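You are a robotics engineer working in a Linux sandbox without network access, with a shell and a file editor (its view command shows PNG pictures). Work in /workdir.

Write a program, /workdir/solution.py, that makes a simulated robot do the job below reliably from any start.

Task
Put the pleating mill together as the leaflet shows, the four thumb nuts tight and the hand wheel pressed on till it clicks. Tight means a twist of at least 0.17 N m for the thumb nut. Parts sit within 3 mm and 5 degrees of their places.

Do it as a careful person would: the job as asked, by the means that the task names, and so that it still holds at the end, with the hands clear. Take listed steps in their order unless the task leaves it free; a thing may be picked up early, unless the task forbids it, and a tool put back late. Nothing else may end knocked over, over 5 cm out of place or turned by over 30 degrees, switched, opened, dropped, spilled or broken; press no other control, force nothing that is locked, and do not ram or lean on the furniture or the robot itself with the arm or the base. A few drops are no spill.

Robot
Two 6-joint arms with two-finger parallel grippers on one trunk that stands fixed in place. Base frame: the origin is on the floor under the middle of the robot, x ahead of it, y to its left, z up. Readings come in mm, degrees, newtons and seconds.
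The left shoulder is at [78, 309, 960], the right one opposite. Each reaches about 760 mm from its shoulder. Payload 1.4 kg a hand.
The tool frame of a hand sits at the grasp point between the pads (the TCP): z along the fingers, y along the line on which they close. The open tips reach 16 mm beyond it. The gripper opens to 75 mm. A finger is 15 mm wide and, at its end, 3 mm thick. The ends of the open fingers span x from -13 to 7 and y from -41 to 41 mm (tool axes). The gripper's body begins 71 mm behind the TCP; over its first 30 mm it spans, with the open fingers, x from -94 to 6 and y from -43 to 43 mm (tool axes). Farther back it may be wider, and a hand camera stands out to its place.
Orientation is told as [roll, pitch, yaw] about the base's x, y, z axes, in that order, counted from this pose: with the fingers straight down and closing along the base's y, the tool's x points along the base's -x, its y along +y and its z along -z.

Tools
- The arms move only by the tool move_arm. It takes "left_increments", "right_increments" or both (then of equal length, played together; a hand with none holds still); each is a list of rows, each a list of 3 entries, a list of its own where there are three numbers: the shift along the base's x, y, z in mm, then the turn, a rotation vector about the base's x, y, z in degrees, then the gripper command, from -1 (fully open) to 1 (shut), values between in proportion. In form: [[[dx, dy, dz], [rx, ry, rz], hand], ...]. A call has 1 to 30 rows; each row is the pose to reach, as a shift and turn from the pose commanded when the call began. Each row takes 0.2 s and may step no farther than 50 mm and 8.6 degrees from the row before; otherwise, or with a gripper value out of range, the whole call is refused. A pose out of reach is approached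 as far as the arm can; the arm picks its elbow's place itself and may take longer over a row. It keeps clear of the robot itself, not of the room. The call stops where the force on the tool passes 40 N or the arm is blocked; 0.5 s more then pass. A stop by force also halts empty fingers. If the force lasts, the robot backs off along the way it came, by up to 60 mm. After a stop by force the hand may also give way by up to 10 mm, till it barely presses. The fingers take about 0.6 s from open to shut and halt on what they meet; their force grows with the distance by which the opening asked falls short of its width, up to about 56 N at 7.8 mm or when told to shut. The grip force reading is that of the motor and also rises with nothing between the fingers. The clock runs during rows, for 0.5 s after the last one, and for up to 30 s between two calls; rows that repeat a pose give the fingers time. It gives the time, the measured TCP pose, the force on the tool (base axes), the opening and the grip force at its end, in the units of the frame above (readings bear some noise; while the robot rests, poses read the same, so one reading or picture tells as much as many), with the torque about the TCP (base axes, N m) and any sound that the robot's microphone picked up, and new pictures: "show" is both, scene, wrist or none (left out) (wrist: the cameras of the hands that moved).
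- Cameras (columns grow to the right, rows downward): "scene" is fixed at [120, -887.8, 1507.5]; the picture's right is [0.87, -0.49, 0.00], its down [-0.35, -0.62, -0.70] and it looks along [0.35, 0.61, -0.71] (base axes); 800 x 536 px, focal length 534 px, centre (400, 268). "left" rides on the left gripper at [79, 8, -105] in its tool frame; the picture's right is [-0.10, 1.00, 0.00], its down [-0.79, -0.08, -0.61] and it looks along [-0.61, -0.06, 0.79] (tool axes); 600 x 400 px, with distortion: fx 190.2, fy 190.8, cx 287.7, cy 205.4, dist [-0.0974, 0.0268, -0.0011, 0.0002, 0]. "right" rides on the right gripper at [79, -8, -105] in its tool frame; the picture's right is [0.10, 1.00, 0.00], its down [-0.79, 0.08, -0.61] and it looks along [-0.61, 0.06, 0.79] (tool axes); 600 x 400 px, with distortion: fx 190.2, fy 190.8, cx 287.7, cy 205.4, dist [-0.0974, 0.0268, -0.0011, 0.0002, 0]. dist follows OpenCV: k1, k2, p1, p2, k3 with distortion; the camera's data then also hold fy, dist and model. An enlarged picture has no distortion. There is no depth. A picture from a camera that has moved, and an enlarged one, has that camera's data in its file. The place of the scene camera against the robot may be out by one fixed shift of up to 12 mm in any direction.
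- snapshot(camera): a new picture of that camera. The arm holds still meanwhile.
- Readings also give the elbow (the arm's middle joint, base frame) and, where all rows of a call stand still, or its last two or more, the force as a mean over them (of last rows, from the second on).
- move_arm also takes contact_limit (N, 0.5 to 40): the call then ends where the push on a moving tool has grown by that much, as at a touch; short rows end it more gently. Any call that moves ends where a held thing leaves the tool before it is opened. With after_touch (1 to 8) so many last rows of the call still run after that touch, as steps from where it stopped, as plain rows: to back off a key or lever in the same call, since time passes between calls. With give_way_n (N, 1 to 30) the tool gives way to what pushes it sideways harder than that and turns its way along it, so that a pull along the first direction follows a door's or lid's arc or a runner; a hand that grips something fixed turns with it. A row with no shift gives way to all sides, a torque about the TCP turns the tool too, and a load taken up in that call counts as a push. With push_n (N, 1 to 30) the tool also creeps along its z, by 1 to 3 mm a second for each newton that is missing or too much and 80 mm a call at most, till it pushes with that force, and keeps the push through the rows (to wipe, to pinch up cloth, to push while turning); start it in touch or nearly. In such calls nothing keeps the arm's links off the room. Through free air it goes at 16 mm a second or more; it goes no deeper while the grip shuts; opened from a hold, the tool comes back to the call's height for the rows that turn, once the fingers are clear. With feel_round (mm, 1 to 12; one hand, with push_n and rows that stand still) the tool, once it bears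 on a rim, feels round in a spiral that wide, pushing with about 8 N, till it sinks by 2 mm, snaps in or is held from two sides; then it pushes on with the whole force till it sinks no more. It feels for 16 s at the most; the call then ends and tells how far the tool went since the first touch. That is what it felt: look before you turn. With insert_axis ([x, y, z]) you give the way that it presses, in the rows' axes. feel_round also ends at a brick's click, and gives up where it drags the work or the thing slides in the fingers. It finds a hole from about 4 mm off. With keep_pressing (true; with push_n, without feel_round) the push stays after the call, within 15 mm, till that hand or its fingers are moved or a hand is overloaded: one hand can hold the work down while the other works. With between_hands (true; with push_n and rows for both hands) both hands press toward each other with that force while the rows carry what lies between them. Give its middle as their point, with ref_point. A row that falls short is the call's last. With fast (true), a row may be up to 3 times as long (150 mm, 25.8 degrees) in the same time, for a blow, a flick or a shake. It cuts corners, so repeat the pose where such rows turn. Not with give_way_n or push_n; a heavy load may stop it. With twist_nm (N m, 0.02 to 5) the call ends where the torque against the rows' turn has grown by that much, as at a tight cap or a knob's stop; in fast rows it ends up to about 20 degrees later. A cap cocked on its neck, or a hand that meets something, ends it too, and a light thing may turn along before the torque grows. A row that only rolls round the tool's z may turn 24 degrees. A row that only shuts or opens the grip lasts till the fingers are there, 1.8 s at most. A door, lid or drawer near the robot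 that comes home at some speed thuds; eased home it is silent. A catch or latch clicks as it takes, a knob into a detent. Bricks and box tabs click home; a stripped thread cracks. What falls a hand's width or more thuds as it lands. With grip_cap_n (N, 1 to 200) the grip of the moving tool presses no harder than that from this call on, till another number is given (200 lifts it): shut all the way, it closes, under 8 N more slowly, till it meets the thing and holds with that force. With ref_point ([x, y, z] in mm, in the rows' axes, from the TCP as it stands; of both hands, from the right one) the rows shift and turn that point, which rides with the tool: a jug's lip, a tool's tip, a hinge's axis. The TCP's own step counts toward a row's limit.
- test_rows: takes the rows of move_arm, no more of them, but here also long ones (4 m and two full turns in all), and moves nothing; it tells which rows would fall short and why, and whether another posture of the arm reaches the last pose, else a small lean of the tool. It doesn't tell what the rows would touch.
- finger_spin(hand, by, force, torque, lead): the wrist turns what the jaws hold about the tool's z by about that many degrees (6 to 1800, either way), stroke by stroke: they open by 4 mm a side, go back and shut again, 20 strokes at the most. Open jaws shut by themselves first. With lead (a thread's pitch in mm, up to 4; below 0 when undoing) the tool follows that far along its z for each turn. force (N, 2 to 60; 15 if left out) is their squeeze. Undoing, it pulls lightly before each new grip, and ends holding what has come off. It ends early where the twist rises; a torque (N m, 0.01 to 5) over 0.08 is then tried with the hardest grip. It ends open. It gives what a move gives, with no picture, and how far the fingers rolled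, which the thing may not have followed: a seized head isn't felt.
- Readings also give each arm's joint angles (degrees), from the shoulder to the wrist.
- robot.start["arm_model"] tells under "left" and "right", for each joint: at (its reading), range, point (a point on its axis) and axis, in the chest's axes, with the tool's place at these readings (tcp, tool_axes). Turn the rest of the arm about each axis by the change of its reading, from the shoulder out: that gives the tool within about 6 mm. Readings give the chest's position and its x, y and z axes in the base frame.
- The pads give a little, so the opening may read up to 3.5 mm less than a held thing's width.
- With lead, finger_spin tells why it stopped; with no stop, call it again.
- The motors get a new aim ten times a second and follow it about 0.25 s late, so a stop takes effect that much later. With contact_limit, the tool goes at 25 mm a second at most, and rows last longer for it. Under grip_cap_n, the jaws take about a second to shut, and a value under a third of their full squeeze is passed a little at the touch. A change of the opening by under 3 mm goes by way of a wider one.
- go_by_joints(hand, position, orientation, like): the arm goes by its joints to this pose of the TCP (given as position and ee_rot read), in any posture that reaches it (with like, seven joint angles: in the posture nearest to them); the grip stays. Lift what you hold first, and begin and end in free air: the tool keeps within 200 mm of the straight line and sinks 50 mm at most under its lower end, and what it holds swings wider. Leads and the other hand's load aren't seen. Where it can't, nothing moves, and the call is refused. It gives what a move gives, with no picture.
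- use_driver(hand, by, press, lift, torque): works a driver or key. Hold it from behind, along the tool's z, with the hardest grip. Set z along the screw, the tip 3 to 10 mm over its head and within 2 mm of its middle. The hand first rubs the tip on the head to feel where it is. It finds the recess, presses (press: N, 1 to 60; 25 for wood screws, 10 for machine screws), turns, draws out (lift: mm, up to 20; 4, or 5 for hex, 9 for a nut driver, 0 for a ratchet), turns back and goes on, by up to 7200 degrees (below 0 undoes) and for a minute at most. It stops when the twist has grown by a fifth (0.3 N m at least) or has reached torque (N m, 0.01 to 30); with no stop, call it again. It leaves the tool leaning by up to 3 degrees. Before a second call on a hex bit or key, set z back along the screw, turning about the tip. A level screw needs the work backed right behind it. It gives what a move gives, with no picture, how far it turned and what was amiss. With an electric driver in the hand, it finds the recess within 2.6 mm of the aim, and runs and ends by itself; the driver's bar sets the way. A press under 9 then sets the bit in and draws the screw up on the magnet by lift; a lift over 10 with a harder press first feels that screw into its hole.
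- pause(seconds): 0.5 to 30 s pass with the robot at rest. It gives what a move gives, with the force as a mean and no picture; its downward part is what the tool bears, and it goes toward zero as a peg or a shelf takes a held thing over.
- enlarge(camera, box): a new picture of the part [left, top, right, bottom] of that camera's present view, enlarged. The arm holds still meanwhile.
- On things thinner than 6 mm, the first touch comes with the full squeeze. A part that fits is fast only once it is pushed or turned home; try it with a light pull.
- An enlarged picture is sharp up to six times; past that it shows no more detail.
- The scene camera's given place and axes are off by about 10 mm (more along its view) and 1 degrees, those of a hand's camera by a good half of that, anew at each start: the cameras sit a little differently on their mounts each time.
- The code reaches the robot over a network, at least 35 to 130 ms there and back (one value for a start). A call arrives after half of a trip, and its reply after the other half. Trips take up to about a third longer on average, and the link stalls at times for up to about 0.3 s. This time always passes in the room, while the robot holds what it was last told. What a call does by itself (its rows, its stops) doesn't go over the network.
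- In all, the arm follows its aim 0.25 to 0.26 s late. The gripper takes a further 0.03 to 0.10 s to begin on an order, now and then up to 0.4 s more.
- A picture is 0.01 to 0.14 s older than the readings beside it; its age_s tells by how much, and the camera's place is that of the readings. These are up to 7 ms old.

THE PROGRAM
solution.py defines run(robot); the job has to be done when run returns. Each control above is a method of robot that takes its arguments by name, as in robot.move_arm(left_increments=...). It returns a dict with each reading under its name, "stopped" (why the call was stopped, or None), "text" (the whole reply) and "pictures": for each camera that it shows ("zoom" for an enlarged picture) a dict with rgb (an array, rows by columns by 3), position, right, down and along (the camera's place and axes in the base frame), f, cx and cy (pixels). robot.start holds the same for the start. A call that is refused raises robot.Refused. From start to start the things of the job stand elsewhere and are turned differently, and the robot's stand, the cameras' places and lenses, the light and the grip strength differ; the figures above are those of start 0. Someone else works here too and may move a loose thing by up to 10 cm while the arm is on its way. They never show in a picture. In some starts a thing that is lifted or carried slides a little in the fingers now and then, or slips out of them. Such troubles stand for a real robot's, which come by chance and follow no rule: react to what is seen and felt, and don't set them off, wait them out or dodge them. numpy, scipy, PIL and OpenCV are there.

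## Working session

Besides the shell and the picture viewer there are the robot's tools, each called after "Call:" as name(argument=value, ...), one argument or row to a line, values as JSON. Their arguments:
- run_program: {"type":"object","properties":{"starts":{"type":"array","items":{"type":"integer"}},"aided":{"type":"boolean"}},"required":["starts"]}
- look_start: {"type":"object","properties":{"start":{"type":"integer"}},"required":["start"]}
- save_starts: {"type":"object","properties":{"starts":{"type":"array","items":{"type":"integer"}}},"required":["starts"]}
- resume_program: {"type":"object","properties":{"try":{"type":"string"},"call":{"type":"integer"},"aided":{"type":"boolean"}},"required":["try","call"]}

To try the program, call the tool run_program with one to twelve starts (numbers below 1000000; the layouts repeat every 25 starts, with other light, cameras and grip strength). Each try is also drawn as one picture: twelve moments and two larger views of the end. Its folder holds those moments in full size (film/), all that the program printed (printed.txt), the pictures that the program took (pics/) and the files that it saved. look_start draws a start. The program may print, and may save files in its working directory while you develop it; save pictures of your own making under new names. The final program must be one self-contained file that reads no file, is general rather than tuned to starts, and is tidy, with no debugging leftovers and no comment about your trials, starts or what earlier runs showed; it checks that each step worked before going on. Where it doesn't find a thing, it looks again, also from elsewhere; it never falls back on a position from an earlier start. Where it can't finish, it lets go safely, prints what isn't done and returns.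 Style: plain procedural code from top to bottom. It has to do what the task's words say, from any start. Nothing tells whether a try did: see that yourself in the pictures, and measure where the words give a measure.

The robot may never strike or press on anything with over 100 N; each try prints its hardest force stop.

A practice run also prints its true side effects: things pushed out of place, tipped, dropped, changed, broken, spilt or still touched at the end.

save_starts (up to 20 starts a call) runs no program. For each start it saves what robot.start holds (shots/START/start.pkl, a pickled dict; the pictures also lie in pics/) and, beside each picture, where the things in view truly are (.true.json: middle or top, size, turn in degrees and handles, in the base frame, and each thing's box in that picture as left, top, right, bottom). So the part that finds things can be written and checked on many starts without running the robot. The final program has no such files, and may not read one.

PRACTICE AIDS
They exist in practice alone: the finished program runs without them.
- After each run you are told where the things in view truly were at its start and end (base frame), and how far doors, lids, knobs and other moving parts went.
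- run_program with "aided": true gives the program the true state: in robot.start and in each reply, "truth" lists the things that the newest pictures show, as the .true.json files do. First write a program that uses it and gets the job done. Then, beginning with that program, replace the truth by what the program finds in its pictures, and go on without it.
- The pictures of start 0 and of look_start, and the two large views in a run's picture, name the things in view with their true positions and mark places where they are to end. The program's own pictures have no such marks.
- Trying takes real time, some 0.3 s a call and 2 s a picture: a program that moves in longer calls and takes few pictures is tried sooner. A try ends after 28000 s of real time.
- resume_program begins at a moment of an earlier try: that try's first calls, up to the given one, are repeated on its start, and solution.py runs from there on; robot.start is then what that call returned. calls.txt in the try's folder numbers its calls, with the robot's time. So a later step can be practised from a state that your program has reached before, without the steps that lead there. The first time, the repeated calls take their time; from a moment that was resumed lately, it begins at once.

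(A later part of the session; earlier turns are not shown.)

Call:
run_program(
  starts=[346,348,352,355,340,341,342,343,344,345,347,349],
)

```text
start 346: the program ran to its end; ended at 1702 s after 1011 calls; force stops 0; side effects: none; picture: runs/046_start346/film.png
truly, at the start (base frame, mm): steel roller middle [551.0, -378.0, 743.0], turned 6.0 degrees; brass roller middle [608.0, -369.0, 745.0], turned 1.0 degrees; slotted cheek middle [532.0, 91.0, 749.0], turned -154.0 degrees; pressure bar middle [661.0, -191.0, 726.0], turned -69.0 degrees; side guide middle [371.0, 8.0, 728.0], turned 118.0 degrees; slotted cheek middle [347.0, -120.0, 749.0], turned -166.0 degrees; pressure bar middle [465.0, 183.0, 726.0], turned -44.0 degrees; side guide middle [466.0, 84.0, 728.0], turned 59.0 degrees; feed block middle [658.0, -11.0, 738.0], turned -141.0 degrees; catch tray middle [483.0, -479.0, 731.0], turned -16.0 degrees; top plate middle [369.0, -445.0, 732.0], turned 103.0 degrees; die spring middle [449.0, 267.0, 730.0], turned -100.0 degrees; die spring middle [490.0, -285.0, 730.0], turned 4.0 degrees; die spring middle [552.0, 15.0, 730.0], turned 147.0 degrees; die spring middle [439.0, 3.0, 730.0], turned -144.0 degrees; hand wheel middle [488.0, -372.0, 747.0], turned 113.0 degrees
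truly, at the end (base frame, mm): steel roller middle [504.0, -137.0, 756.0], turned 0.0 degrees; brass roller middle [504.0, -130.0, 782.0], turned 0.0 degrees; slotted cheek middle [504.0, -174.0, 761.0], turned 90.0 degrees; pressure bar middle [504.0, -88.0, 795.0], turned -90.0 degrees; side guide middle [461.0, -107.0, 776.0], turned 90.0 degrees; slotted cheek middle [504.0, -87.0, 761.0], turned 90.0 degrees; pressure bar middle [504.0, -174.0, 795.0], turned -90.0 degrees; side guide middle [461.0, -153.0, 776.0], turned -89.0 degrees; feed block middle [461.0, -131.0, 750.0], turned -90.0 degrees; catch tray middle [553.0, -130.0, 743.0], turned 88.0 degrees; top plate middle [505.0, -131.0, 834.0], turned 90.0 degrees; die spring middle [479.0, -174.0, 811.0], turned 120.0 degrees; die spring middle [531.0, -87.0, 811.0], turned -17.0 degrees; die spring middle [479.0, -87.0, 811.0], turned 76.0 degrees; die spring middle [531.0, -173.0, 811.0], turned -3.0 degrees; hand wheel middle [504.0, -195.0, 756.0], turned 180.0 degrees
The mill is put together: the nuts are tight and the wheel has clicked on.
wall 2371 cpu 180 views 323

start 348: the program ran to its end; ended at 3103 s after 1967 calls; force stops 0; side effects: none; picture: runs/046_start348/film.png
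truly, at the start (base frame, mm): steel roller middle [595.0, -358.0, 743.0], turned 22.0 degrees; brass roller middle [648.0, -335.0, 745.0], turned 17.0 degrees; slotted cheek middle [622.0, -37.0, 749.0], turned -22.0 degrees; pressure bar middle [531.0, 105.0, 726.0], turned 8.0 degrees; side guide middle [671.0, 30.0, 728.0], turned -14.0 degrees; slotted cheek middle [497.0, 0.0, 749.0], turned 112.0 degrees; pressure bar middle [576.0, 83.0, 726.0], turned 177.0 degrees; side guide middle [370.0, -72.0, 728.0], turned -173.0 degrees; feed block middle [403.0, 65.0, 738.0], turned -124.0 degrees; catch tray middle [577.0, -575.0, 731.0], turned 122.0 degrees; top plate middle [423.0, -485.0, 732.0], turned -77.0 degrees; die spring middle [328.0, 87.0, 730.0], turned -57.0 degrees; die spring middle [341.0, -249.0, 730.0], turned 82.0 degrees; die spring middle [415.0, -39.0, 730.0], turned 175.0 degrees; die spring middle [381.0, -3.0, 730.0], turned 162.0 degrees; hand wheel middle [533.0, -369.0, 747.0], turned 128.0 degrees
truly, at the end (base frame, mm): steel roller middle [505.0, -186.0, 756.0], turned 180.0 degrees; brass roller middle [505.0, -180.0, 782.0], turned 0.0 degrees; slotted cheek middle [505.0, -223.0, 761.0], turned -90.0 degrees; pressure bar middle [505.0, -137.0, 795.0], turned 90.0 degrees; side guide middle [461.0, -203.0, 776.0], turned -90.0 degrees; slotted cheek middle [505.0, -137.0, 761.0], turned 90.0 degrees; pressure bar middle [505.0, -224.0, 795.0], turned 90.0 degrees; side guide middle [461.0, -157.0, 776.0], turned 91.0 degrees; feed block middle [461.0, -180.0, 750.0], turned -90.0 degrees; catch tray middle [552.0, -179.0, 743.0], turned 90.0 degrees; top plate middle [505.0, -179.0, 834.0], turned 90.0 degrees; die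 spring middle [531.0, -137.0, 811.0], turned 73.0 degrees; die spring middle [531.0, -224.0, 811.0], turned 111.0 degrees; die spring middle [479.0, -137.0, 811.0], turned -125.0 degrees; die spring middle [480.0, -223.0, 811.0], turned 10.0 degrees; hand wheel middle [505.0, -245.0, 756.0], turned 0.0 degrees
The mill is put together: the nuts are tight and the wheel has clicked on.
wall 5011 cpu 389 views 767

start 352: the program ran to its end; ended at 1851 s after 1115 calls; force stops 0; side effects: none; picture: runs/046_start352/film.png
truly, at the start (base frame, mm): steel roller middle [556.0, -385.0, 743.0], turned 9.0 degrees; brass roller middle [612.0, -373.0, 745.0], turned 4.0 degrees; slotted cheek middle [357.0, -249.0, 749.0], turned -86.0 degrees; pressure bar middle [346.0, -162.0, 726.0], turned 47.0 degrees; side guide middle [626.0, -6.0, 728.0], turned 20.0 degrees; slotted cheek middle [393.0, -62.0, 749.0], turned 60.0 degrees; pressure bar middle [703.0, -88.0, 726.0], turned 16.0 degrees; side guide middle [477.0, 208.0, 728.0], turned -123.0 degrees; feed block middle [479.0, 35.0, 738.0], turned -139.0 degrees; catch tray middle [602.0, -589.0, 731.0], turned 78.0 degrees; top plate middle [410.0, -562.0, 732.0], turned -28.0 degrees; die spring middle [455.0, -36.0, 730.0], turned 98.0 degrees; die spring middle [527.0, 102.0, 730.0], turned 115.0 degrees; die spring middle [382.0, 5.0, 730.0], turned 175.0 degrees; die spring middle [340.0, 88.0, 730.0], turned -164.0 degrees; hand wheel middle [493.0, -382.0, 747.0], turned 115.0 degrees
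truly, at the end (base frame, mm): steel roller middle [505.0, -187.0, 756.0], turned 0.0 degrees; brass roller middle [505.0, -180.0, 782.0], turned 0.0 degrees; slotted cheek middle [505.0, -137.0, 761.0], turned -90.0 degrees; pressure bar middle [504.0, -224.0, 795.0], turned 90.0 degrees; side guide middle [461.0, -203.0, 776.0], turned 90.0 degrees; slotted cheek middle [505.0, -224.0, 761.0], turned 90.0 degrees; pressure bar middle [504.0, -138.0, 795.0], turned -90.0 degrees; side guide middle [461.0, -157.0, 776.0], turned -90.0 degrees; feed block middle [461.0, -180.0, 750.0], turned -90.0 degrees; catch tray middle [552.0, -180.0, 743.0], turned -91.0 degrees; top plate middle [506.0, -179.0, 834.0], turned 90.0 degrees; die spring middle [479.0, -138.0, 811.0], turned -142.0 degrees; die spring middle [479.0, -224.0, 811.0], turned -157.0 degrees; die spring middle [531.0, -137.0, 811.0], turned -2.0 degrees; die spring middle [531.0, -223.0, 811.0], turned -173.0 degrees; hand wheel middle [506.0, -246.0, 756.0], turned 0.0 degrees
The mill is put together: the nuts are tight and the wheel has clicked on.
wall 2779 cpu 214 views 361

start 355: the program ran to its end; ended at 1827 s after 1179 calls; force stops 0; side effects: none; picture: runs/046_start355/film.png
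truly, at the start (base frame, mm): steel roller middle [547.0, -386.0, 743.0], turned -14.0 degrees; brass roller middle [603.0, -398.0, 745.0], turned -19.0 degrees; slotted cheek middle [666.0, -57.0, 749.0], turned -180.0 degrees; pressure bar middle [556.0, 7.0, 726.0], turned -1.0 degrees; side guide middle [416.0, 218.0, 728.0], turned 173.0 degrees; slotted cheek middle [614.0, 68.0, 749.0], turned 91.0 degrees; pressure bar middle [499.0, 143.0, 726.0], turned -38.0 degrees; side guide middle [515.0, 249.0, 728.0], turned -26.0 degrees; feed block middle [597.0, 181.0, 738.0], turned -24.0 degrees; catch tray middle [551.0, -547.0, 731.0], turned 85.0 degrees; top plate middle [373.0, -540.0, 732.0], turned -97.0 degrees; die spring middle [459.0, -15.0, 730.0], turned -176.0 degrees; die spring middle [481.0, -260.0, 730.0], turned 101.0 degrees; die spring middle [354.0, 160.0, 730.0], turned -179.0 degrees; die spring middle [399.0, 60.0, 730.0], turned -59.0 degrees; hand wheel middle [490.0, -358.0, 747.0], turned 92.0 degrees
truly, at the end (base frame, mm): steel roller middle [506.0, -137.0, 756.0], turned -180.0 degrees; brass roller middle [506.0, -130.0, 782.0], turned 180.0 degrees; slotted cheek middle [505.0, -173.0, 761.0], turned 90.0 degrees; pressure bar middle [504.0, -174.0, 795.0], turned -90.0 degrees; side guide middle [461.0, -153.0, 776.0], turned 91.0 degrees; slotted cheek middle [506.0, -87.0, 761.0], turned -90.0 degrees; pressure bar middle [504.0, -88.0, 795.0], turned -90.0 degrees; side guide middle [460.0, -107.0, 776.0], turned -90.0 degrees; feed block middle [461.0, -130.0, 750.0], turned -90.0 degrees; catch tray middle [553.0, -130.0, 743.0], turned -91.0 degrees; top plate middle [506.0, -131.0, 834.0], turned -90.0 degrees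; die spring middle [479.0, -87.0, 811.0], turned -4.0 degrees; die spring middle [531.0, -87.0, 811.0], turned 60.0 degrees; die spring middle [479.0, -173.0, 811.0], turned 139.0 degrees; die spring middle [531.0, -173.0, 811.0], turned -90.0 degrees; hand wheel middle [506.0, -196.0, 756.0], turned -180.0 degrees
The mill is put together: the nuts are tight and the wheel has clicked on.
wall 2794 cpu 200 views 397

start 340: the program ran to its end; ended at 1643 s after 1043 calls; force stops 0; side effects: none; picture: runs/046_start340/film.png
truly, at the start (base frame, mm): steel roller middle [496.0, -204.0, 743.0], turned 6.0 degrees; brass roller middle [553.0, -195.0, 745.0], turned 1.0 degrees; slotted cheek middle [499.0, 374.0, 749.0], turned 57.0 degrees; pressure bar middle [663.0, -48.0, 726.0], turned -21.0 degrees; side guide middle [377.0, -27.0, 728.0], turned 122.0 degrees; slotted cheek middle [663.0, 143.0, 749.0], turned -41.0 degrees; pressure bar middle [522.0, 132.0, 726.0], turned -87.0 degrees; side guide middle [718.0, 202.0, 728.0], turned -80.0 degrees; feed block middle [498.0, 266.0, 738.0], turned 48.0 degrees; catch tray middle [513.0, -369.0, 731.0], turned -42.0 degrees; top plate middle [372.0, -400.0, 732.0], turned 53.0 degrees; die spring middle [370.0, 155.0, 730.0], turned -150.0 degrees; die spring middle [451.0, 103.0, 730.0], turned -6.0 degrees; die spring middle [418.0, 206.0, 730.0], turned 103.0 degrees; die spring middle [328.0, 405.0, 730.0], turned -117.0 degrees; hand wheel middle [433.0, -198.0, 747.0], turned 113.0 degrees
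truly, at the end (base frame, mm): steel roller middle [505.0, 13.0, 756.0], turned 0.0 degrees; brass roller middle [505.0, 19.0, 782.0], turned 0.0 degrees; slotted cheek middle [504.0, 63.0, 761.0], turned 90.0 degrees; pressure bar middle [505.0, -24.0, 795.0], turned -90.0 degrees; side guide middle [461.0, 43.0, 776.0], turned 90.0 degrees; slotted cheek middle [505.0, -24.0, 761.0], turned -90.0 degrees; pressure bar middle [505.0, 63.0, 795.0], turned -90.0 degrees; side guide middle [461.0, -3.0, 776.0], turned -90.0 degrees; feed block middle [461.0, 20.0, 750.0], turned 90.0 degrees; catch tray middle [552.0, 20.0, 743.0], turned 89.0 degrees; top plate middle [504.0, 20.0, 834.0], turned 90.0 degrees; die spring middle [531.0, 63.0, 811.0], turned -168.0 degrees; die spring middle [479.0, 63.0, 811.0], turned 132.0 degrees; die spring middle [531.0, -23.0, 811.0], turned 105.0 degrees; die spring middle [479.0, -23.0, 811.0], turned -86.0 degrees; hand wheel middle [504.0, -46.0, 756.0], turned 180.0 degrees
The mill is put together: the nuts are tight and the wheel has clicked on.
wall 2299 cpu 167 views 322

start 341: the program ran to its end; ended at 1879 s after 1155 calls; force stops 0; side effects: none; picture: runs/046_start341/film.png
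truly, at the start (base frame, mm): steel roller middle [560.0, -223.0, 743.0], turned 18.0 degrees; brass roller middle [614.0, -203.0, 745.0], turned 13.0 degrees; slotted cheek middle [698.0, 349.0, 749.0], turned -60.0 degrees; pressure bar middle [642.0, 144.0, 726.0], turned -50.0 degrees; side guide middle [440.0, 329.0, 728.0], turned 10.0 degrees; slotted cheek middle [367.0, 254.0, 749.0], turned 73.0 degrees; pressure bar middle [386.0, -102.0, 726.0], turned 38.0 degrees; side guide middle [440.0, 435.0, 728.0], turned -82.0 degrees; feed block middle [538.0, 160.0, 738.0], turned -113.0 degrees; catch tray middle [547.0, -377.0, 731.0], turned 152.0 degrees; top plate middle [366.0, -219.0, 732.0], turned -75.0 degrees; die spring middle [342.0, 16.0, 730.0], turned 35.0 degrees; die spring middle [672.0, 203.0, 730.0], turned -76.0 degrees; die spring middle [478.0, 227.0, 730.0], turned 126.0 degrees; die spring middle [373.0, 201.0, 730.0], turned 36.0 degrees; hand wheel middle [497.0, -230.0, 747.0], turned 125.0 degrees
truly, at the end (base frame, mm): steel roller middle [505.0, 14.0, 756.0], turned 0.0 degrees; brass roller middle [505.0, 19.0, 782.0], turned 180.0 degrees; slotted cheek middle [505.0, -23.0, 761.0], turned -90.0 degrees; pressure bar middle [505.0, -23.0, 795.0], turned -90.0 degrees; side guide middle [461.0, -3.0, 776.0], turned 90.0 degrees; slotted cheek middle [505.0, 63.0, 761.0], turned 90.0 degrees; pressure bar middle [504.0, 63.0, 795.0], turned 89.0 degrees; side guide middle [461.0, 43.0, 776.0], turned -90.0 degrees; feed block middle [461.0, 20.0, 750.0], turned -89.0 degrees; catch tray middle [552.0, 20.0, 743.0], turned 91.0 degrees; top plate middle [506.0, 19.0, 834.0], turned -90.0 degrees; die spring middle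 [531.0, 63.0, 811.0], turned 88.0 degrees; die spring middle [479.0, -22.0, 811.0], turned -65.0 degrees; die spring middle [532.0, -23.0, 811.0], turned -164.0 degrees; die spring middle [479.0, 63.0, 811.0], turned -104.0 degrees; hand wheel middle [505.0, -45.0, 756.0], turned -180.0 degrees
The mill is put together: the nuts are tight and the wheel has clicked on.
wall 2803 cpu 245 views 365

start 342: the program ran to its end; ended at 2194 s after 1288 calls; force stops 0; side effects: none; picture: runs/046_start342/film.png
truly, at the start (base frame, mm): steel roller middle [594.0, -284.0, 743.0], turned 21.0 degrees; brass roller middle [647.0, -261.0, 745.0], turned 16.0 degrees; slotted cheek middle [480.0, 173.0, 749.0], turned 3.0 degrees; pressure bar middle [668.0, 55.0, 726.0], turned -163.0 degrees; side guide middle [378.0, -89.0, 728.0], turned -131.0 degrees; slotted cheek middle [347.0, -11.0, 749.0], turned 140.0 degrees; pressure bar middle [594.0, 347.0, 726.0], turned 151.0 degrees; side guide middle [394.0, 138.0, 728.0], turned 68.0 degrees; feed block middle [617.0, 158.0, 738.0], turned -75.0 degrees; catch tray middle [660.0, -118.0, 731.0], turned 139.0 degrees; top plate middle [414.0, -382.0, 732.0], turned -3.0 degrees; die spring middle [458.0, -186.0, 730.0], turned 166.0 degrees; die spring middle [339.0, 231.0, 730.0], turned 120.0 degrees; die spring middle [528.0, 271.0, 730.0], turned 147.0 degrees; die spring middle [534.0, 139.0, 730.0], turned -25.0 degrees; hand wheel middle [532.0, -294.0, 747.0], turned 127.0 degrees
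truly, at the end (base frame, mm): steel roller middle [506.0, -37.0, 756.0], turned -45.0 degrees; brass roller middle [506.0, -31.0, 782.0], turned 0.0 degrees; slotted cheek middle [506.0, -73.0, 761.0], turned -90.0 degrees; pressure bar middle [505.0, -73.0, 795.0], turned 90.0 degrees; side guide middle [461.0, -53.0, 776.0], turned -89.0 degrees; slotted cheek middle [506.0, 13.0, 761.0], turned -90.0 degrees; pressure bar middle [505.0, 13.0, 795.0], turned 90.0 degrees; side guide middle [461.0, -8.0, 776.0], turned 90.0 degrees; feed block middle [461.0, -30.0, 750.0], turned -90.0 degrees; catch tray middle [552.0, -31.0, 743.0], turned -90.0 degrees; top plate middle [504.0, -29.0, 834.0], turned -90.0 degrees; die spring middle [531.0, -73.0, 811.0], turned -84.0 degrees; die spring middle [531.0, 13.0, 811.0], turned 67.0 degrees; die spring middle [479.0, 13.0, 811.0], turned 17.0 degrees; die spring middle [479.0, -73.0, 811.0], turned -116.0 degrees; hand wheel middle [532.0, -294.0, 747.0], turned 16.0 degrees
Not done: thumb nut, hand wheel
wall 3229 cpu 526 views 410

start 343: the program ran to its end; ended at 1832 s after 1104 calls; force stops 0; side effects: none; picture: runs/046_start343/film.png
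truly, at the start (base frame, mm): steel roller middle [528.0, -250.0, 743.0], turned 3.0 degrees; brass roller middle [585.0, -245.0, 745.0], turned -2.0 degrees; slotted cheek middle [632.0, 129.0, 749.0], turned 75.0 degrees; pressure bar middle [462.0, 349.0, 726.0], turned 56.0 degrees; side guide middle [587.0, 235.0, 728.0], turned -89.0 degrees; slotted cheek middle [672.0, -100.0, 749.0], turned 95.0 degrees; pressure bar middle [664.0, 45.0, 726.0], turned -151.0 degrees; side guide middle [616.0, 305.0, 728.0], turned -4.0 degrees; feed block middle [432.0, 174.0, 738.0], turned 173.0 degrees; catch tray middle [486.0, -365.0, 731.0], turned 96.0 degrees; top plate middle [373.0, -268.0, 732.0], turned -83.0 degrees; die spring middle [350.0, 17.0, 730.0], turned -117.0 degrees; die spring middle [428.0, 230.0, 730.0], turned 160.0 degrees; die spring middle [562.0, 367.0, 730.0], turned -78.0 degrees; die spring middle [530.0, 172.0, 730.0], turned -162.0 degrees; hand wheel middle [465.0, -240.0, 747.0], turned 109.0 degrees
truly, at the end (base frame, mm): steel roller middle [506.0, 13.0, 756.0], turned 18.0 degrees; brass roller middle [506.0, 20.0, 782.0], turned 180.0 degrees; slotted cheek middle [506.0, 63.0, 761.0], turned 90.0 degrees; pressure bar middle [505.0, 63.0, 795.0], turned 90.0 degrees; side guide middle [461.0, 43.0, 776.0], turned -90.0 degrees; slotted cheek middle [506.0, -23.0, 761.0], turned 90.0 degrees; pressure bar middle [505.0, -23.0, 795.0], turned -90.0 degrees; side guide middle [461.0, -4.0, 776.0], turned -90.0 degrees; feed block middle [461.0, 20.0, 750.0], turned -90.0 degrees; catch tray middle [552.0, 20.0, 743.0], turned 90.0 degrees; top plate middle [505.0, 21.0, 834.0], turned -90.0 degrees; die spring middle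 [532.0, -24.0, 811.0], turned -57.0 degrees; die spring middle [532.0, 63.0, 811.0], turned 163.0 degrees; die spring middle [479.0, -23.0, 811.0], turned -58.0 degrees; die spring middle [479.0, 63.0, 811.0], turned 19.0 degrees; hand wheel middle [506.0, -45.0, 756.0], turned 180.0 degrees
The mill is put together: the nuts are tight and the wheel has clicked on.
wall 2745 cpu 171 views 329

start 344: the program ran to its end; ended at 2757 s after 1485 calls; force stops 0; side effects: none; picture: runs/046_start344/film.png
truly, at the start (base frame, mm): steel roller middle [480.0, -378.0, 743.0], turned -4.0 degrees; brass roller middle [537.0, -380.0, 745.0], turned -9.0 degrees; slotted cheek middle [475.0, 173.0, 749.0], turned -1.0 degrees; pressure bar middle [396.0, -186.0, 726.0], turned -1.0 degrees; side guide middle [562.0, -32.0, 728.0], turned 87.0 degrees; slotted cheek middle [511.0, 268.0, 749.0], turned 97.0 degrees; pressure bar middle [435.0, 39.0, 726.0], turned -4.0 degrees; side guide middle [424.0, 153.0, 728.0], turned 68.0 degrees; feed block middle [643.0, 169.0, 738.0], turned 60.0 degrees; catch tray middle [513.0, -503.0, 731.0], turned -98.0 degrees; top plate middle [403.0, -554.0, 732.0], turned -176.0 degrees; die spring middle [562.0, -263.0, 730.0], turned -125.0 degrees; die spring middle [388.0, -74.0, 730.0], turned 135.0 degrees; die spring middle [312.0, 262.0, 730.0], turned -77.0 degrees; die spring middle [538.0, 64.0, 730.0], turned -99.0 degrees; hand wheel middle [419.0, -360.0, 747.0], turned 102.0 degrees
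truly, at the end (base frame, mm): steel roller middle [505.0, -137.0, 756.0], turned 179.0 degrees; brass roller middle [506.0, -130.0, 782.0], turned 0.0 degrees; slotted cheek middle [506.0, -87.0, 761.0], turned -90.0 degrees; pressure bar middle [505.0, -174.0, 795.0], turned -90.0 degrees; side guide middle [461.0, -153.0, 776.0], turned 90.0 degrees; slotted cheek middle [506.0, -174.0, 761.0], turned -90.0 degrees; pressure bar middle [504.0, -88.0, 795.0], turned -90.0 degrees; side guide middle [461.0, -107.0, 776.0], turned 90.0 degrees; feed block middle [461.0, -130.0, 750.0], turned 90.0 degrees; catch tray middle [552.0, -129.0, 743.0], turned 90.0 degrees; top plate middle [506.0, -131.0, 834.0], turned 90.0 degrees; die spring middle [531.0, -173.0, 811.0], turned -132.0 degrees; die spring middle [530.0, -87.0, 811.0], turned 155.0 degrees; die spring middle [479.0, -87.0, 811.0], turned 132.0 degrees; die spring middle [479.0, -174.0, 811.0], turned -148.0 degrees; hand wheel middle [505.0, -196.0, 756.0], turned 0.0 degrees
The mill is put together: the nuts are tight and the wheel has clicked on.
wall 3797 cpu 634 views 508

start 345: the program ran to its end; ended at 1949 s after 1196 calls; force stops 0; side effects: none; picture: runs/046_start345/film.png
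truly, at the start (base frame, mm): steel roller middle [570.0, -264.0, 743.0], turned 31.0 degrees; brass roller middle [618.0, -233.0, 745.0], turned 26.0 degrees; slotted cheek middle [671.0, 118.0, 749.0], turned -49.0 degrees; pressure bar middle [326.0, 222.0, 726.0], turned -37.0 degrees; side guide middle [371.0, 110.0, 728.0], turned -39.0 degrees; slotted cheek middle [602.0, -108.0, 749.0], turned 177.0 degrees; pressure bar middle [660.0, 15.0, 726.0], turned -3.0 degrees; side guide middle [493.0, 328.0, 728.0], turned 176.0 degrees; feed block middle [448.0, 28.0, 738.0], turned -88.0 degrees; catch tray middle [570.0, -467.0, 731.0], turned -175.0 degrees; top plate middle [434.0, -434.0, 732.0], turned 89.0 degrees; die spring middle [554.0, 66.0, 730.0], turned 49.0 degrees; die spring middle [391.0, 228.0, 730.0], turned -84.0 degrees; die spring middle [441.0, 84.0, 730.0], turned 134.0 degrees; die spring middle [448.0, 321.0, 730.0], turned -105.0 degrees; hand wheel middle [510.0, -284.0, 747.0], turned 137.0 degrees
truly, at the end (base frame, mm): steel roller middle [506.0, -87.0, 756.0], turned 0.0 degrees; brass roller middle [506.0, -80.0, 782.0], turned 0.0 degrees; slotted cheek middle [506.0, -123.0, 761.0], turned 90.0 degrees; pressure bar middle [504.0, -38.0, 795.0], turned -90.0 degrees; side guide middle [461.0, -57.0, 776.0], turned -90.0 degrees; slotted cheek middle [506.0, -37.0, 761.0], turned -90.0 degrees; pressure bar middle [505.0, -123.0, 795.0], turned -90.0 degrees; side guide middle [461.0, -103.0, 776.0], turned 90.0 degrees; feed block middle [461.0, -80.0, 750.0], turned -90.0 degrees; catch tray middle [552.0, -80.0, 743.0], turned -91.0 degrees; top plate middle [505.0, -80.0, 834.0], turned 90.0 degrees; die spring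 middle [479.0, -37.0, 811.0], turned 80.0 degrees; die spring middle [531.0, -124.0, 811.0], turned -76.0 degrees; die spring middle [531.0, -37.0, 811.0], turned 164.0 degrees; die spring middle [479.0, -124.0, 811.0], turned -145.0 degrees; hand wheel middle [506.0, -146.0, 756.0], turned 0.0 degrees
The mill is put together: the nuts are tight and the wheel has clicked on.
wall 2816 cpu 192 views 360

start 347: the program ran to its end; ended at 1754 s after 1094 calls; force stops 0; side effects: none; picture: runs/046_start347/film.png
truly, at the start (base frame, mm): steel roller middle [501.0, -254.0, 743.0], turned -3.0 degrees; brass roller middle [559.0, -254.0, 745.0], turned -8.0 degrees; slotted cheek middle [346.0, 285.0, 749.0], turned -62.0 degrees; pressure bar middle [486.0, 26.0, 726.0], turned 84.0 degrees; side guide middle [463.0, 135.0, 728.0], turned -78.0 degrees; slotted cheek middle [477.0, 255.0, 749.0], turned 156.0 degrees; pressure bar middle [610.0, 79.0, 726.0], turned -178.0 degrees; side guide middle [547.0, 93.0, 728.0], turned 139.0 degrees; feed block middle [556.0, 172.0, 738.0], turned 159.0 degrees; catch tray middle [739.0, -351.0, 731.0], turned 55.0 degrees; top plate middle [464.0, -409.0, 732.0], turned 74.0 degrees; die spring middle [367.0, 20.0, 730.0], turned 137.0 degrees; die spring middle [422.0, 15.0, 730.0], turned 17.0 degrees; die spring middle [385.0, 106.0, 730.0], turned 58.0 degrees; die spring middle [515.0, 340.0, 730.0], turned 156.0 degrees; hand wheel middle [440.0, -238.0, 747.0], turned 104.0 degrees
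truly, at the end (base frame, mm): steel roller middle [505.0, -87.0, 756.0], turned 1.0 degrees; brass roller middle [505.0, -80.0, 782.0], turned 0.0 degrees; slotted cheek middle [504.0, -38.0, 761.0], turned -90.0 degrees; pressure bar middle [505.0, -37.0, 795.0], turned 90.0 degrees; side guide middle [461.0, -57.0, 776.0], turned -90.0 degrees; slotted cheek middle [505.0, -123.0, 761.0], turned 90.0 degrees; pressure bar middle [504.0, -123.0, 795.0], turned -90.0 degrees; side guide middle [461.0, -104.0, 776.0], turned 90.0 degrees; feed block middle [461.0, -80.0, 750.0], turned 90.0 degrees; catch tray middle [553.0, -80.0, 743.0], turned 91.0 degrees; top plate middle [504.0, -80.0, 834.0], turned -90.0 degrees; die spring middle [531.0, -123.0, 811.0], turned -137.0 degrees; die spring middle [479.0, -37.0, 811.0], turned 48.0 degrees; die spring middle [531.0, -37.0, 811.0], turned 98.0 degrees; die spring middle [479.0, -123.0, 811.0], turned 55.0 degrees; hand wheel middle [505.0, -146.0, 756.0], turned -179.0 degrees
The mill is put together: the nuts are tight and the wheel has clicked on.
wall 2409 cpu 179 views 336

start 349: the program ran to its end; ended at 1738 s after 1060 calls; force stops 0; side effects: none; picture: runs/046_start349/film.png
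truly, at the start (base frame, mm): steel roller middle [582.0, -384.0, 743.0], turned -5.0 degrees; brass roller middle [640.0, -386.0, 745.0], turned -10.0 degrees; slotted cheek middle [440.0, 169.0, 749.0], turned -101.0 degrees; pressure bar middle [409.0, -45.0, 726.0], turned 166.0 degrees; side guide middle [371.0, 127.0, 728.0], turned -169.0 degrees; slotted cheek middle [653.0, 21.0, 749.0], turned 129.0 degrees; pressure bar middle [647.0, -205.0, 726.0], turned 135.0 degrees; side guide middle [362.0, -126.0, 728.0], turned -45.0 degrees; feed block middle [534.0, 166.0, 738.0], turned 90.0 degrees; catch tray middle [585.0, -534.0, 731.0], turned -58.0 degrees; top plate middle [423.0, -387.0, 732.0], turned 96.0 degrees; die spring middle [352.0, 236.0, 730.0], turned 104.0 degrees; die spring middle [459.0, -39.0, 730.0], turned 45.0 degrees; die spring middle [496.0, -279.0, 730.0], turned 40.0 degrees; die spring middle [453.0, 226.0, 730.0], turned -118.0 degrees; hand wheel middle [521.0, -366.0, 747.0], turned 102.0 degrees
truly, at the end (base frame, mm): steel roller middle [506.0, -187.0, 756.0], turned 15.0 degrees; brass roller middle [505.0, -180.0, 782.0], turned -180.0 degrees; slotted cheek middle [505.0, -137.0, 761.0], turned 90.0 degrees; pressure bar middle [504.0, -138.0, 795.0], turned 90.0 degrees; side guide middle [461.0, -157.0, 776.0], turned 90.0 degrees; slotted cheek middle [505.0, -223.0, 761.0], turned 90.0 degrees; pressure bar middle [504.0, -223.0, 795.0], turned 91.0 degrees; side guide middle [460.0, -204.0, 776.0], turned -90.0 degrees; feed block middle [461.0, -181.0, 750.0], turned -90.0 degrees; catch tray middle [552.0, -181.0, 743.0], turned 90.0 degrees; top plate middle [505.0, -179.0, 834.0], turned -90.0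 degrees; die spring middle [479.0, -137.0, 811.0], turned 5.0 degrees; die spring middle [531.0, -137.0, 811.0], turned -179.0 degrees; die spring middle [531.0, -224.0, 811.0], turned -112.0 degrees; die spring middle [479.0, -223.0, 811.0], turned -170.0 degrees; hand wheel middle [506.0, -246.0, 756.0], turned -180.0 degrees
The mill is put together: the nuts are tight and the wheel has clicked on.
wall 2409 cpu 184 views 339
```

```bash
cd /workdir; ls runs | tail -13; awk '/MARK thumb nut/{n++} n>=3' runs/046_start342/say.txt | grep -v ' down \| mill \| held ' | cut -c1-180 | tail -120
```

```text
045_start330
046_start340
046_start341
046_start342
046_start343
046_start344
046_start345
046_start346
046_start347
046_start348
046_start349
046_start352
046_start355
1590 c1076 v349 SITS thumb nut [ 0.07 -0.07  7.72  0.01  0.13  0.  ] 0.12 97
1590 c1076 v349 ready [-0.92  0.82 -0.72 -0.14 -0.09  0.17]
1596 c1083 v351 SITS thumb nut [-0.05  0.06  7.05 -0.06 -0.05 -0.  ] 0.11 97
1596 c1083 v351 ready [-2.62  0.35 -4.21 -0.05 -0.07 -0.  ]
1602 c1090 v353 SITS thumb nut [-0.    0.02  5.06 -0.03 -0.01  0.  ] 0.12 97
1602 c1090 v353 ready [-0.89 -0.05 -2.05  0.01  0.02  0.09]
1608 c1097 v355 SITS thumb nut [ 0.09 -0.11  7.23  0.1  -0.09 -0.  ] 0.14 97
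1608 c1097 v355 ready [-0.09  0.91 -1.12 -0.09  0.02  0.09]
1614 c1104 v357 SITS thumb nut [-0.02  0.01  2.92  0.05 -0.03 -0.  ] 0.14 97
1614 c1104 v357 ready [ 0.27  1.59 -0.65 -0.12  0.1   0.35]
1618 c1107 v357 opened [ 0.92 -0.2   1.26]
1621 c1111 v359 SITS thumb nut [ 0.04 -0.04  1.24  0.03  0.02 -0.  ] 0.06 91
1621 c1111 v359 forget thumb nut [480.82  13.06 826.64]
1626 c1114 v360 candidate thumb nut [466.99   9.66 742.35] 0.55
1626 c1115 v361 leaning thumb nut [470.15   6.68 731.67] 84.42 0.37 0.40 True
1626 c1115 v361 confirm thumb nut [466.     8.63 742.43] (1, 0, 0) -30.18 0.37 [0.25 0.73 1.  ]
1626 c1115 v361 PLAN thumb nut right True 14.66 23.20 [-4.51  0.   21.63] [(array([ 423.49, -258.07,  741.99]), 28, 72), (array([480.82,   8.55, 847.03]), 28, 36)] [43.2 31.2]
1647 c1118 v362 recheck thumb nut [-4.46  2.47  0.47  0.   -0.01 -0.  ] 0.37 [0.37 1.   1.  ]
1650 c1120 v363 recheck thumb nut [ 0.34  0.46 -1.59 -0.01 -0.03 -0.  ] 0.27 [0.27 1.   1.  ]
1655 c1123 v363 at grasp [-0.41 -0.83 -0.8   0.25  0.13 -0.38] [-0.9, -0.3, 1.2]
1656 c1124 v363 shut 22.60 52.00
1658 c1125 v363 lifted [ 0.67 -0.4  26.75]
1667 c1133 v368 line up [-2.7   3.12 -1.15 -0.38 -0.02  0.27] 4.17
1670 c1136 v370 line up [ 0.98 -0.1   1.3   0.1   0.12 -0.42] 1.04
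1674 c1138 v370 lower -4.50 [ 0.77 -0.57  0.5  -0.11 -0.11  0.13] [2.8, 1.0, 4.1]
1674 c1140 v372 ON [ 0.42 -0.44 -0.06 -0.82 -0.11  0.24] [0.47]
1680 c1142 v372 stroke 66.00
1686 c1147 v374 SITS thumb nut [ 0.05  0.04  5.28 -0.16  0.05  0.  ] 0.30 97
1686 c1147 v374 ready [ 1.87  2.16  1.99 -0.28  0.59  0.13]
1694 c1150 v374 turned 5.28 131.60 [-0.04, 0.14, 0.04] 52.80 22.70
1699 c1155 v376 SITS thumb nut [-0.18 -0.06  5.03 -0.03 -0.15  0.  ] 0.34 93
1699 c1155 v376 ready [-3.78 -0.23 -3.73 -0.27 -0.21  0.12]
1706 c1158 v376 turned 5.03 132.01 [-0.09, 0.31, 0.09] 52.00 22.20
1710 c1160 v376 ready [-1.62 -0.86 -1.11 -0.02 -0.11  0.39]
1715 c1163 v376 turned 4.57 130.63 [-0.26, 0.19, 0.05] 51.40 21.90
1719 c1165 v376 ready [ 1.13  0.99 -0.24  0.58  0.3   0.22]
1724 c1168 v376 turned 4.12 131.58 [0.32, 0.11, 0.09] 51.50 21.50
1729 c1170 v376 ready [-0.6   1.3   2.35  0.19  0.1   0.04]
1734 c1173 v376 turned 3.66 131.37 [0.03, 0.1, 0.05] 46.80 21.40
1739 c1178 v378 SITS thumb nut [-0.07  0.06  2.77 -0.23 -0.07 -0.  ] 0.37 93
1739 c1178 v378 ready [-0.69  1.    0.72  0.28  0.5   0.05]
1744 c1181 v378 turned 2.77 131.09 [-0.1, 0.11, 0.08] 49.30 21.40
1749 c1183 v378 ready [-0.89 -0.62  3.08  0.26  0.39  0.75]
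1754 c1186 v378 turned 2.32 131.21 [-0.16, 0.31, 0.06] 48.50 21.50
1757 c1188 v378 ready [-1.29 -0.08 -6.48 -0.23 -0.21  0.56]
1762 c1191 v378 turned 1.86 131.36 [-0.1, 0.23, 0.03] 53.10 22.10
1767 c1193 v378 ready [-0.21 -1.19  0.36  0.33 -0.61  0.65]
1772 c1196 v378 turned 1.41 130.92 [-0.04, 0.01, 0.11] 53.00 22.50
1778 c1201 v380 SITS thumb nut [ 0.    0.04  1.1  -0.18 -0.03 -0.  ] 0.32 94
1778 c1201 v380 ready [-0.87  0.07  1.92  0.07 -0.32  1.09]
1783 c1204 v380 turned 1.10 131.50 [0.04, -0.09, 0.08] 53.10 22.30
1788 c1206 v380 ready [-0.16 -1.02 -1.36 -0.03 -0.21  0.56]
1794 c1209 v380 turned 0.64 131.92 [0.17, -0.13, 0.0] 52.50 22.50
1799 c1211 v380 ready [ 0.56 -2.09  2.05  0.24 -0.7   0.13]
1805 c1214 v380 turned 0.18 131.08 [-0.28, 0.4, 0.0] 52.80 22.70
1809 c1216 v380 ready [ 1.87 -1.54  1.05  0.26 -0.21  0.92]
1811 c1219 v380 !! move_arm stopped in row 16 (right hand): the torque grew by the amount asked; the commanded pose is now the measured one None
1816 c1219 v380 STOPPED stopped in row 16 (right hand): the torque grew by the amount asked; the commanded pose is now the measured one
1816 c1219 v380 turned -0.27 106.50 [0.06, 0.0, -0.06] 53.20 22.40
1821 c1224 v382 SITS thumb nut [ 0.01  0.05 -0.63 -0.15 -0.01  0.  ] 0.30 90
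1821 c1224 v382 ready [-1.7  -0.9  -3.75 -0.52 -0.1  -0.15]
1823 c1227 v382 !! move_arm stopped in row 4 (right hand): the torque grew by the amount asked; the commanded pose is now the measured one None
1825 c1227 v382 STOPPED stopped in row 4 (right hand): the torque grew by the amount asked; the commanded pose is now the measured one
1825 c1227 v382 turned -0.63 4.45 [0.17, 0.29, 0.03] 52.30 21.50
1826 c1228 v382 opened [ 0.59 -0.6  -0.01]
1830 c1232 v384 SITS thumb nut [ 0.12  0.06  0.01 -0.06  0.06 -0.  ] 0.36 90
1830 c1232 v384 MARK thumb nut
1830 c1232 v384 forget thumb nut [466.     8.63 742.43]
1853 c1236 v385 candidate thumb nut [465.42   6.94 742.38] 0.58
1853 c1237 v386 leaning thumb nut [469.93   4.89 731.62] 85.22 0.39 0.41 True
1853 c1237 v386 confirm thumb nut [465.41   6.99 742.34] (1, 0, 0) -28.45 0.39 [0.37 0.73 1.  ]
1853 c1237 v386 forget thumb nut [465.41   6.99 742.34]
1880 c1240 v387 candidate thumb nut [466.14   8.92 742.39] 0.56
1880 c1241 v388 leaning thumb nut [469.65   5.35 731.52] 83.62 0.40 0.39 True
1880 c1241 v388 confirm thumb nut [465.16   7.16 742.44] (1, 0, 0) -30.24 0.40 [0.33 0.86 1.  ]
1880 c1241 v388 forget thumb nut [465.16   7.16 742.44]
1905 c1244 v389 candidate thumb nut [465.51   7.48 742.38] 0.56
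1905 c1245 v390 leaning thumb nut [469.6    6.3  735.85] 94.19 0.40 0.37 True
1905 c1245 v390 confirm thumb nut [465.32   7.34 742.38] (1, 0, 0) -29.06 0.40 [0.36 0.82 1.  ]
1905 c1245 v390 forget thumb nut [465.32   7.34 742.38]
1932 c1248 v391 candidate thumb nut [466.25   9.16 742.35] 0.58
1932 c1249 v392 leaning thumb nut [469.8    7.19 735.87] 94.19 0.38 0.37 True
1932 c1249 v392 confirm thumb nut [466.23  10.1  742.42] (1, 0, 0) -21.25 0.38 [0.37 0.82 1.  ]
1932 c1249 v392 forget thumb nut [466.23  10.1  742.42]
1960 c1252 v393 candidate thumb nut [467.12  11.02 742.41] 0.57
1960 c1253 v394 leaning thumb nut [471.14   6.54 733.02] 93.29 0.38 0.41 True
1960 c1253 v394 confirm thumb nut [465.92   8.77 742.49] (1, 0, 0) -30.10 0.38 [0.38 0.79 1.  ]
1960 c1253 v394 forget thumb nut [465.92   8.77 742.49]
1986 c1256 v395 candidate thumb nut [466.06   8.83 742.39] 0.52
1986 c1257 v396 leaning thumb nut [470.02   5.04 731.1 ] 84.57 0.40 0.38 True
1986 c1257 v396 confirm thumb nut [465.33   7.25 742.36] (1, 0, 0) -28.11 0.40 [0.29 0.76 1.  ]
1986 c1257 v396 forget thumb nut [465.33   7.25 742.36]
2009 c1260 v397 candidate thumb nut [465.6    7.32 742.4 ] 0.57
2009 c1261 v398 leaning thumb nut [469.47   5.48 731.65] 83.50 0.40 0.37 True
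2009 c1261 v398 confirm thumb nut [465.39   7.39 742.38] (1, 0, 0) -28.58 0.40 [0.26 0.73 1.  ]
2009 c1261 v398 forget thumb nut [465.39   7.39 742.38]
2036 c1264 v399 candidate thumb nut [466.38   8.92 742.37] 0.59
2036 c1265 v400 leaning thumb nut [469.64   7.45 736.76] 93.64 0.40 0.37 True
2036 c1265 v400 confirm thumb nut [466.11   8.49 742.31] (1, 0, 0) -27.83 0.40 [0.31 0.73 1.  ]
2036 c1265 v400 forget thumb nut [466.11   8.49 742.31]
2063 c1268 v401 candidate thumb nut [466.87  10.18 742.36] 0.56
2063 c1269 v402 leaning thumb nut [470.69   6.95 731.65] 84.71 0.38 0.39 True
2063 c1269 v402 confirm thumb nut [466.23   8.92 742.35] (1, 0, 0) -28.09 0.38 [0.32 0.81 1.  ]
2063 c1269 v402 forget thumb nut [466.23   8.92 742.35]
2091 c1272 v403 candidate thumb nut [467.05  10.36 742.39] 0.54
2091 c1273 v404 leaning thumb nut [470.71   8.47 732.78] 84.18 0.39 0.40 True
2091 c1273 v404 confirm thumb nut [465.77   8.14 742.41] (1, 0, 0) -30.15 0.39 [0.24 0.72 1.  ]
2091 c1273 v404 forget thumb nut [465.77   8.14 742.41]
2115 c1276 v405 candidate thumb nut [466.03   8.32 742.36] 0.54
2115 c1277 v406 leaning thumb nut [469.93   7.43 734.19] 85.43 0.39 0.39 True
2115 c1277 v406 confirm thumb nut [465.72   7.32 742.38] (1, 0, 0) -27.78 0.39 [0.34 0.79 1.  ]
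2115 c1277 v406 forget thumb nut [465.72   7.32 742.38]
2140 c1280 v407 candidate thumb nut [466.05   9.23 742.42] 0.58
2140 c1281 v408 leaning thumb nut [470.61   5.1  732.39] 93.22 0.39 0.38 True
2140 c1281 v408 confirm thumb nut [465.16   7.4  742.43] (1, 0, 0) -30.32 0.39 [0.31 0.77 1.  ]
2140 c1281 v408 forget thumb nut [465.16   7.4  742.43]
2165 c1284 v409 candidate thumb nut [466.09   8.72 742.39] 0.53
2165 c1285 v410 leaning thumb nut [469.69   5.19 731.13] 83.29 0.40 0.38 True
2165 c1285 v410 confirm thumb nut [464.99   6.95 742.45] (1, 0, 0) -30.36 0.40 [0.31 0.76 1.  ]
2165 c1285 v410 forget thumb nut [464.99   6.95 742.45]
```

```bash
cd /workdir; awk '/MARK thumb nut/{n++} n==3' runs/046_start342/say.txt | grep -v ' mill ' | cut -c1-180 | head -70
```

```text
1448 c937 v302 MARK thumb nut
1448 c937 v302 PLAN thumb nut left True 13.98 23.20 [-6.4   0.   20.44] [(array([ 395.7 , -190.19,  740.06]), 36, 29), (array([475.27,   9.85, 845.84]), 36, 44)] [43.2 31.2]
1461 c941 v303 recheck thumb nut [ 3.12 -2.7   0.64 -0.    0.01  0.  ] 0.46 [0.46 1.   1.  ]
1461 c941 v303 recheck thumb nut [ 7.09  1.5   0.35 -0.01  0.   -0.  ] 0.50 [0.5 1.  1. ]
1464 c942 v303   down [-0.58 -0.72 -0.48] 0.92
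1464 c943 v304 recheck thumb nut [ 1.01  1.43  0.36  0.02  0.   -0.  ] 0.30 [0.3 1.  1. ]
1466 c944 v304   down [-0.37  0.62 -0.2 ] 0.72
1467 c945 v304 at grasp [-2.39 -0.09 -0.75  0.32 -0.46  0.25] [7.5, -8.4, -1.9]
1468 c946 v304 shut 21.50 49.30
1470 c947 v304 lifted [-0.23  1.92 23.27]
1470 c948 v305 held 4 0 [-0.92  0.19  2.45 -0.01 -1.95  0.  ] 0.45
1470 c948 v305 held 4 26 [-0.92  0.19  2.45 -0.01 -1.95  0.  ] 0.45
1478 c952 v307 held 0 0 [-0.41 -0.   -0.8   0.02 -0.51 -0.02] 0.43
1478 c952 v307 held 4 26 [ 0.16  0.07 -2.04  0.14  0.35 -0.11] 0.47
1480 c953 v307   down [-0.45 -0.29 -0.04] 0.50
1480 c955 v309 held 0 0 [ 0.03  0.02 -0.12  0.01 -0.16 -0.01] 0.45
1480 c955 v309 held 4 26 [ 0.63  0.11 -1.5   0.11  0.87 -0.09] 0.48
1480 c955 v309 line up [-0.08 -0.    0.04  0.27 -0.28  0.29] 0.12
1482 c956 v309 lower -4.50 [-0.24  0.49  2.31  0.18 -0.44  0.18] [-0.1, -0.5, 3.3]
1482 c958 v311 held 0 0 [ 0.02  0.01 -0.04  0.01  0.   -0.  ] 0.46
1482 c958 v311 held 4 26 [ 0.6   0.1  -1.38  0.1   0.99 -0.08] 0.47
1482 c958 v311 ON [ 0.19  0.32  2.51 -0.12 -0.24 -0.19] [2.45]
1486 c959 v311   down [ 0.84  1.2  -0.26] 1.48
1486 c961 v313 held 0 0 [ 0.02  0.02 -0.04  0.01 -0.01 -0.01] 0.46
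1486 c961 v313 held 4 26 [ 0.6   0.08 -1.41  0.05  0.98 -0.04] 0.48
1486 c961 v313 line up [ 0.36  1.35 -0.49  0.11 -0.12 -0.07] 1.42
1488 c962 v313   down [-0.39 -0.43  1.28] 0.58
1490 c963 v313 lower -4.50 [ 0.18 -0.31  2.42 -0.   -0.28  0.11] [0.2, -1.2, 4.4]
1490 c965 v315 held 0 0 [-0.03  0.    0.02  0.01  0.07 -0.01] 0.47
1490 c965 v315 held 4 26 [ 0.41  0.07 -1.07  0.06  1.   -0.04] 0.47
1490 c965 v315 ON [ 0.76 -0.31  2.56  0.2  -0.18  0.3 ] [2.64 0.83]
1493 c966 v315   down [-0.56 -0.09 -2.09] 0.67
1493 c968 v317 held 0 0 [ 0.04  0.01 -0.05  0.01 -0.12 -0.01] 0.45
1493 c968 v317 held 4 26 [ 0.58  0.05 -1.32 -0.11  0.91  0.09] 0.45
1493 c968 v317 line up [-0.77 -0.32 -2.55 -0.14  0.47 -0.52] 0.90
1495 c969 v317 lower -4.50 [ 0.86 -0.11  2.1  -0.15  0.34 -0.58] [0.8, -2.5, 4.3]
1495 c971 v319 held 0 0 [-0.04  0.02  0.05  0.    0.08 -0.  ] 0.47
1495 c971 v319 held 4 26 [ 0.55  0.07 -1.31 -0.02  0.98  0.02] 0.49
1495 c971 v319 ON [ 0.87 -0.01  2.55 -0.04  0.28 -0.57] [2.68 0.63 0.24]
1501 c973 v319 stroke 74.00
1507 c978 v321 SITS thumb nut [ 0.1  -0.13  3.5   0.14  0.12  0.  ] 0.15 97
1507 c978 v321 ready [-2.06  3.46  5.14 -0.14  0.6  -0.2 ]
1513 c985 v323 SITS thumb nut [ 0.03 -0.04 -0.59  0.01  0.03  0.  ] 0.10 95
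1513 c985 v323 ready [-0.62 -0.84 -2.48  0.29 -0.06 -0.09]
1518 c992 v325 SITS thumb nut [ 0.09 -0.15  7.05  0.1  -0.04 -0.  ] 0.11 97
1518 c992 v325 ready [ 0.18  0.54 -0.67 -0.13 -0.28  0.15]
1525 c999 v327 SITS thumb nut [-0.05  0.06  3.68 -0.01  0.03 -0.  ] 0.15 97
1525 c999 v327 ready [ 0.28  0.18 -1.3  -0.28 -0.08  0.09]
1531 c1006 v329 SITS thumb nut [-0.03  0.05  7.85 -0.03 -0.04  0.  ] 0.14 97
1531 c1006 v329 ready [ 0.83  0.11 -1.07  0.01  0.12  0.1 ]
1537 c1013 v331 SITS thumb nut [-0.    0.01  3.48 -0.   -0.04  0.  ] 0.13 97
1537 c1013 v331 ready [-0.03 -0.07 -1.02  0.09  0.03 -0.08]
1542 c1020 v333 SITS thumb nut [ 0.02 -0.02 -1.35 -0.01  0.03 -0.  ] 0.11 85
1542 c1020 v333 ready [-0.22 -1.76 -1.9   0.32  0.15 -0.32]
1548 c1027 v335 SITS thumb nut [ 0.   -0.   -0.54 -0.02  0.   -0.  ] 0.10 97
1548 c1027 v335 ready [-1.58 -1.09 -2.87  0.21  0.01  0.25]
1554 c1034 v337 SITS thumb nut [ 0.04 -0.06  9.32  0.02  0.04  0.  ] 0.09 97
1554 c1034 v337 ready [-1.24  0.48 -2.8  -0.14  0.03  0.01]
1560 c1041 v339 SITS thumb nut [ 0.1  -0.11  2.25  0.11  0.03 -0.  ] 0.13 97
1560 c1041 v339 ready [ 0.84  0.15  0.33 -0.23 -0.08  0.17]
1566 c1048 v341 SITS thumb nut [ 0.08 -0.1   6.21  0.01  0.08  0.  ] 0.14 97
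1566 c1048 v341 ready [ 1.09  0.77  0.4  -0.28  0.    0.26]
1572 c1055 v343 SITS thumb nut [-0.   -0.01  2.84  0.02  0.03 -0.  ] 0.13 97
1572 c1055 v343 ready [ 0.95  1.67 -0.72 -0.18  0.1   0.26]
1578 c1062 v345 SITS thumb nut [-0.07  0.09 10.74 -0.05 -0.08  0.  ] 0.13 97
1578 c1062 v345 ready [-3.24 -0.62 -3.48 -0.08 -0.19  0.24]
1584 c1069 v347 SITS thumb nut [ 0.02 -0.06  7.7   0.05 -0.01 -0.  ] 0.11 97
1584 c1069 v347 ready [ 0.29  0.61 -1.07 -0.15  0.12  0.02]
1590 c1076 v349 SITS thumb nut [ 0.07 -0.07  7.72  0.01  0.13  0.  ] 0.12 97
1590 c1076 v349 ready [-0.92  0.82 -0.72 -0.14 -0.09  0.17]
```

```bash
cd /workdir; for s in 348 344; do echo == $s; grep 'MARK\|ASIDE\|forget\|SLID\|CAUGHT\|leaning\|doubtful' runs/046_start$s/say.txt | cut -c1-110 | head -70; done; for s in 340 341 343 345 346 347 349 352 355; do echo == $s $(grep -c 'ASIDE' runs/046_start$s/say.txt) $(grep -c SLID runs/046_start$s/say.txt) $(grep -c CAUGHT runs/046_start$s/say.txt) $(grep -c forget runs/046_start$s/say.txt) $(grep -c 'left the tool\|thud' runs/046_start$s/say.txt); done
```

```text
== 348
  97 c78 v44 MARK cheek
 149 c109 v55 MARK cheek
 224 c155 v70 MARK steel roller
 307 c199 v85 MARK brass roller
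 366 c233 v96 MARK feed block
 410 c259 v107 MARK side guide
 449 c285 v118 MARK side guide
 539 c337 v135 MARK tray
 639 c395 v154 MARK pressure bar
 661 c405 v156 ASIDE
 666 c408 v156 forget pressure bar [534.48 104.99 746.95]
 740 c457 v173 MARK pressure bar
 823 c505 v188 MARK spring
 879 c538 v199 MARK spring
 925 c568 v210 MARK spring
 975 c600 v221 MARK spring
1020 c630 v232 MARK top plate
1060 c658 v243 MARK thumb nut
1244 c761 v264 MARK thumb nut
1433 c857 v285 MARK thumb nut
1620 c959 v308 MARK thumb nut
1811 c1067 v335 MARK hand wheel
1837 c1077 v338 ASIDE
1842 c1080 v338 forget hand wheel [394.14 -46.18 773.2 ]
2028 c1201 v393 ASIDE
2146 c1291 v440 ASIDE
2269 c1383 v487 ASIDE
2409 c1482 v534 ASIDE
2539 c1577 v582 ASIDE
2672 c1673 v630 ASIDE
2804 c1769 v677 ASIDE
2818 c1775 v678 forget hand wheel [386.04 -64.24 867.23]
2986 c1885 v730 ASIDE
== 344
 276 c167 v82 doubtful tray [742.76 -78.69 745.19] 0.31
 276 c167 v82 MARK cheek
 386 c214 v97 MARK cheek
 481 c269 v114 MARK steel roller
 520 c295 v125 MARK brass roller
 570 c325 v136 MARK feed block
 613 c352 v147 MARK side guide
 656 c381 v158 MARK side guide
 707 c412 v169 MARK tray
 707 c412 v169 forget tray [742.76 -78.69 745.19]
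 862 c472 v190 doubtful tray [747.1  -56.92 745.  ] 0.30
 862 c472 v190 forget tray [747.1  -56.92 745.  ]
1010 c533 v212 doubtful tray [ 725.41 -374.33  741.48] 0.29
1039 c541 v215 forget tray [ 731.64 -367.62  741.7 ]
1136 c592 v237 doubtful tray [737.03 -77.23 745.05] 0.27
1136 c592 v237 forget tray [737.03 -77.23 745.05]
1286 c651 v258 doubtful tray [ 726.16 -378.34  741.4 ] 0.25
1308 c658 v260 forget tray [ 735.21 -375.57  740.58]
1407 c705 v278 doubtful tray [ 510.11 -505.99  719.81] 0.30
1476 c746 v293 MARK pressure bar
1520 c775 v304 MARK pressure bar
1564 c805 v315 MARK spring
1605 c833 v326 MARK spring
1614 c836 v327 forget spring [ 562.76 -264.04  719.98]
1660 c867 v340 MARK spring
1772 c930 v359 MARK spring
1845 c975 v374 MARK top plate
1892 c1005 v385 MARK thumb nut
2073 c1114 v406 MARK thumb nut
2232 c1198 v425 MARK thumb nut
2396 c1284 v444 MARK thumb nut
2417 c1294 v447 ASIDE
2432 c1300 v448 forget thumb nut [371.05  60.28 726.42]
2620 c1396 v469 MARK hand wheel
== 340 0 0 0 0 0
== 341 3 0 0 3 4
== 343 0 0 0 0 0
== 345 0 0 0 0 0
== 346 0 0 0 1 0
== 347 0 0 0 0 0
== 349 1 0 0 1 2
== 352 0 0 0 1 0
== 355 1 0 0 0 0
```

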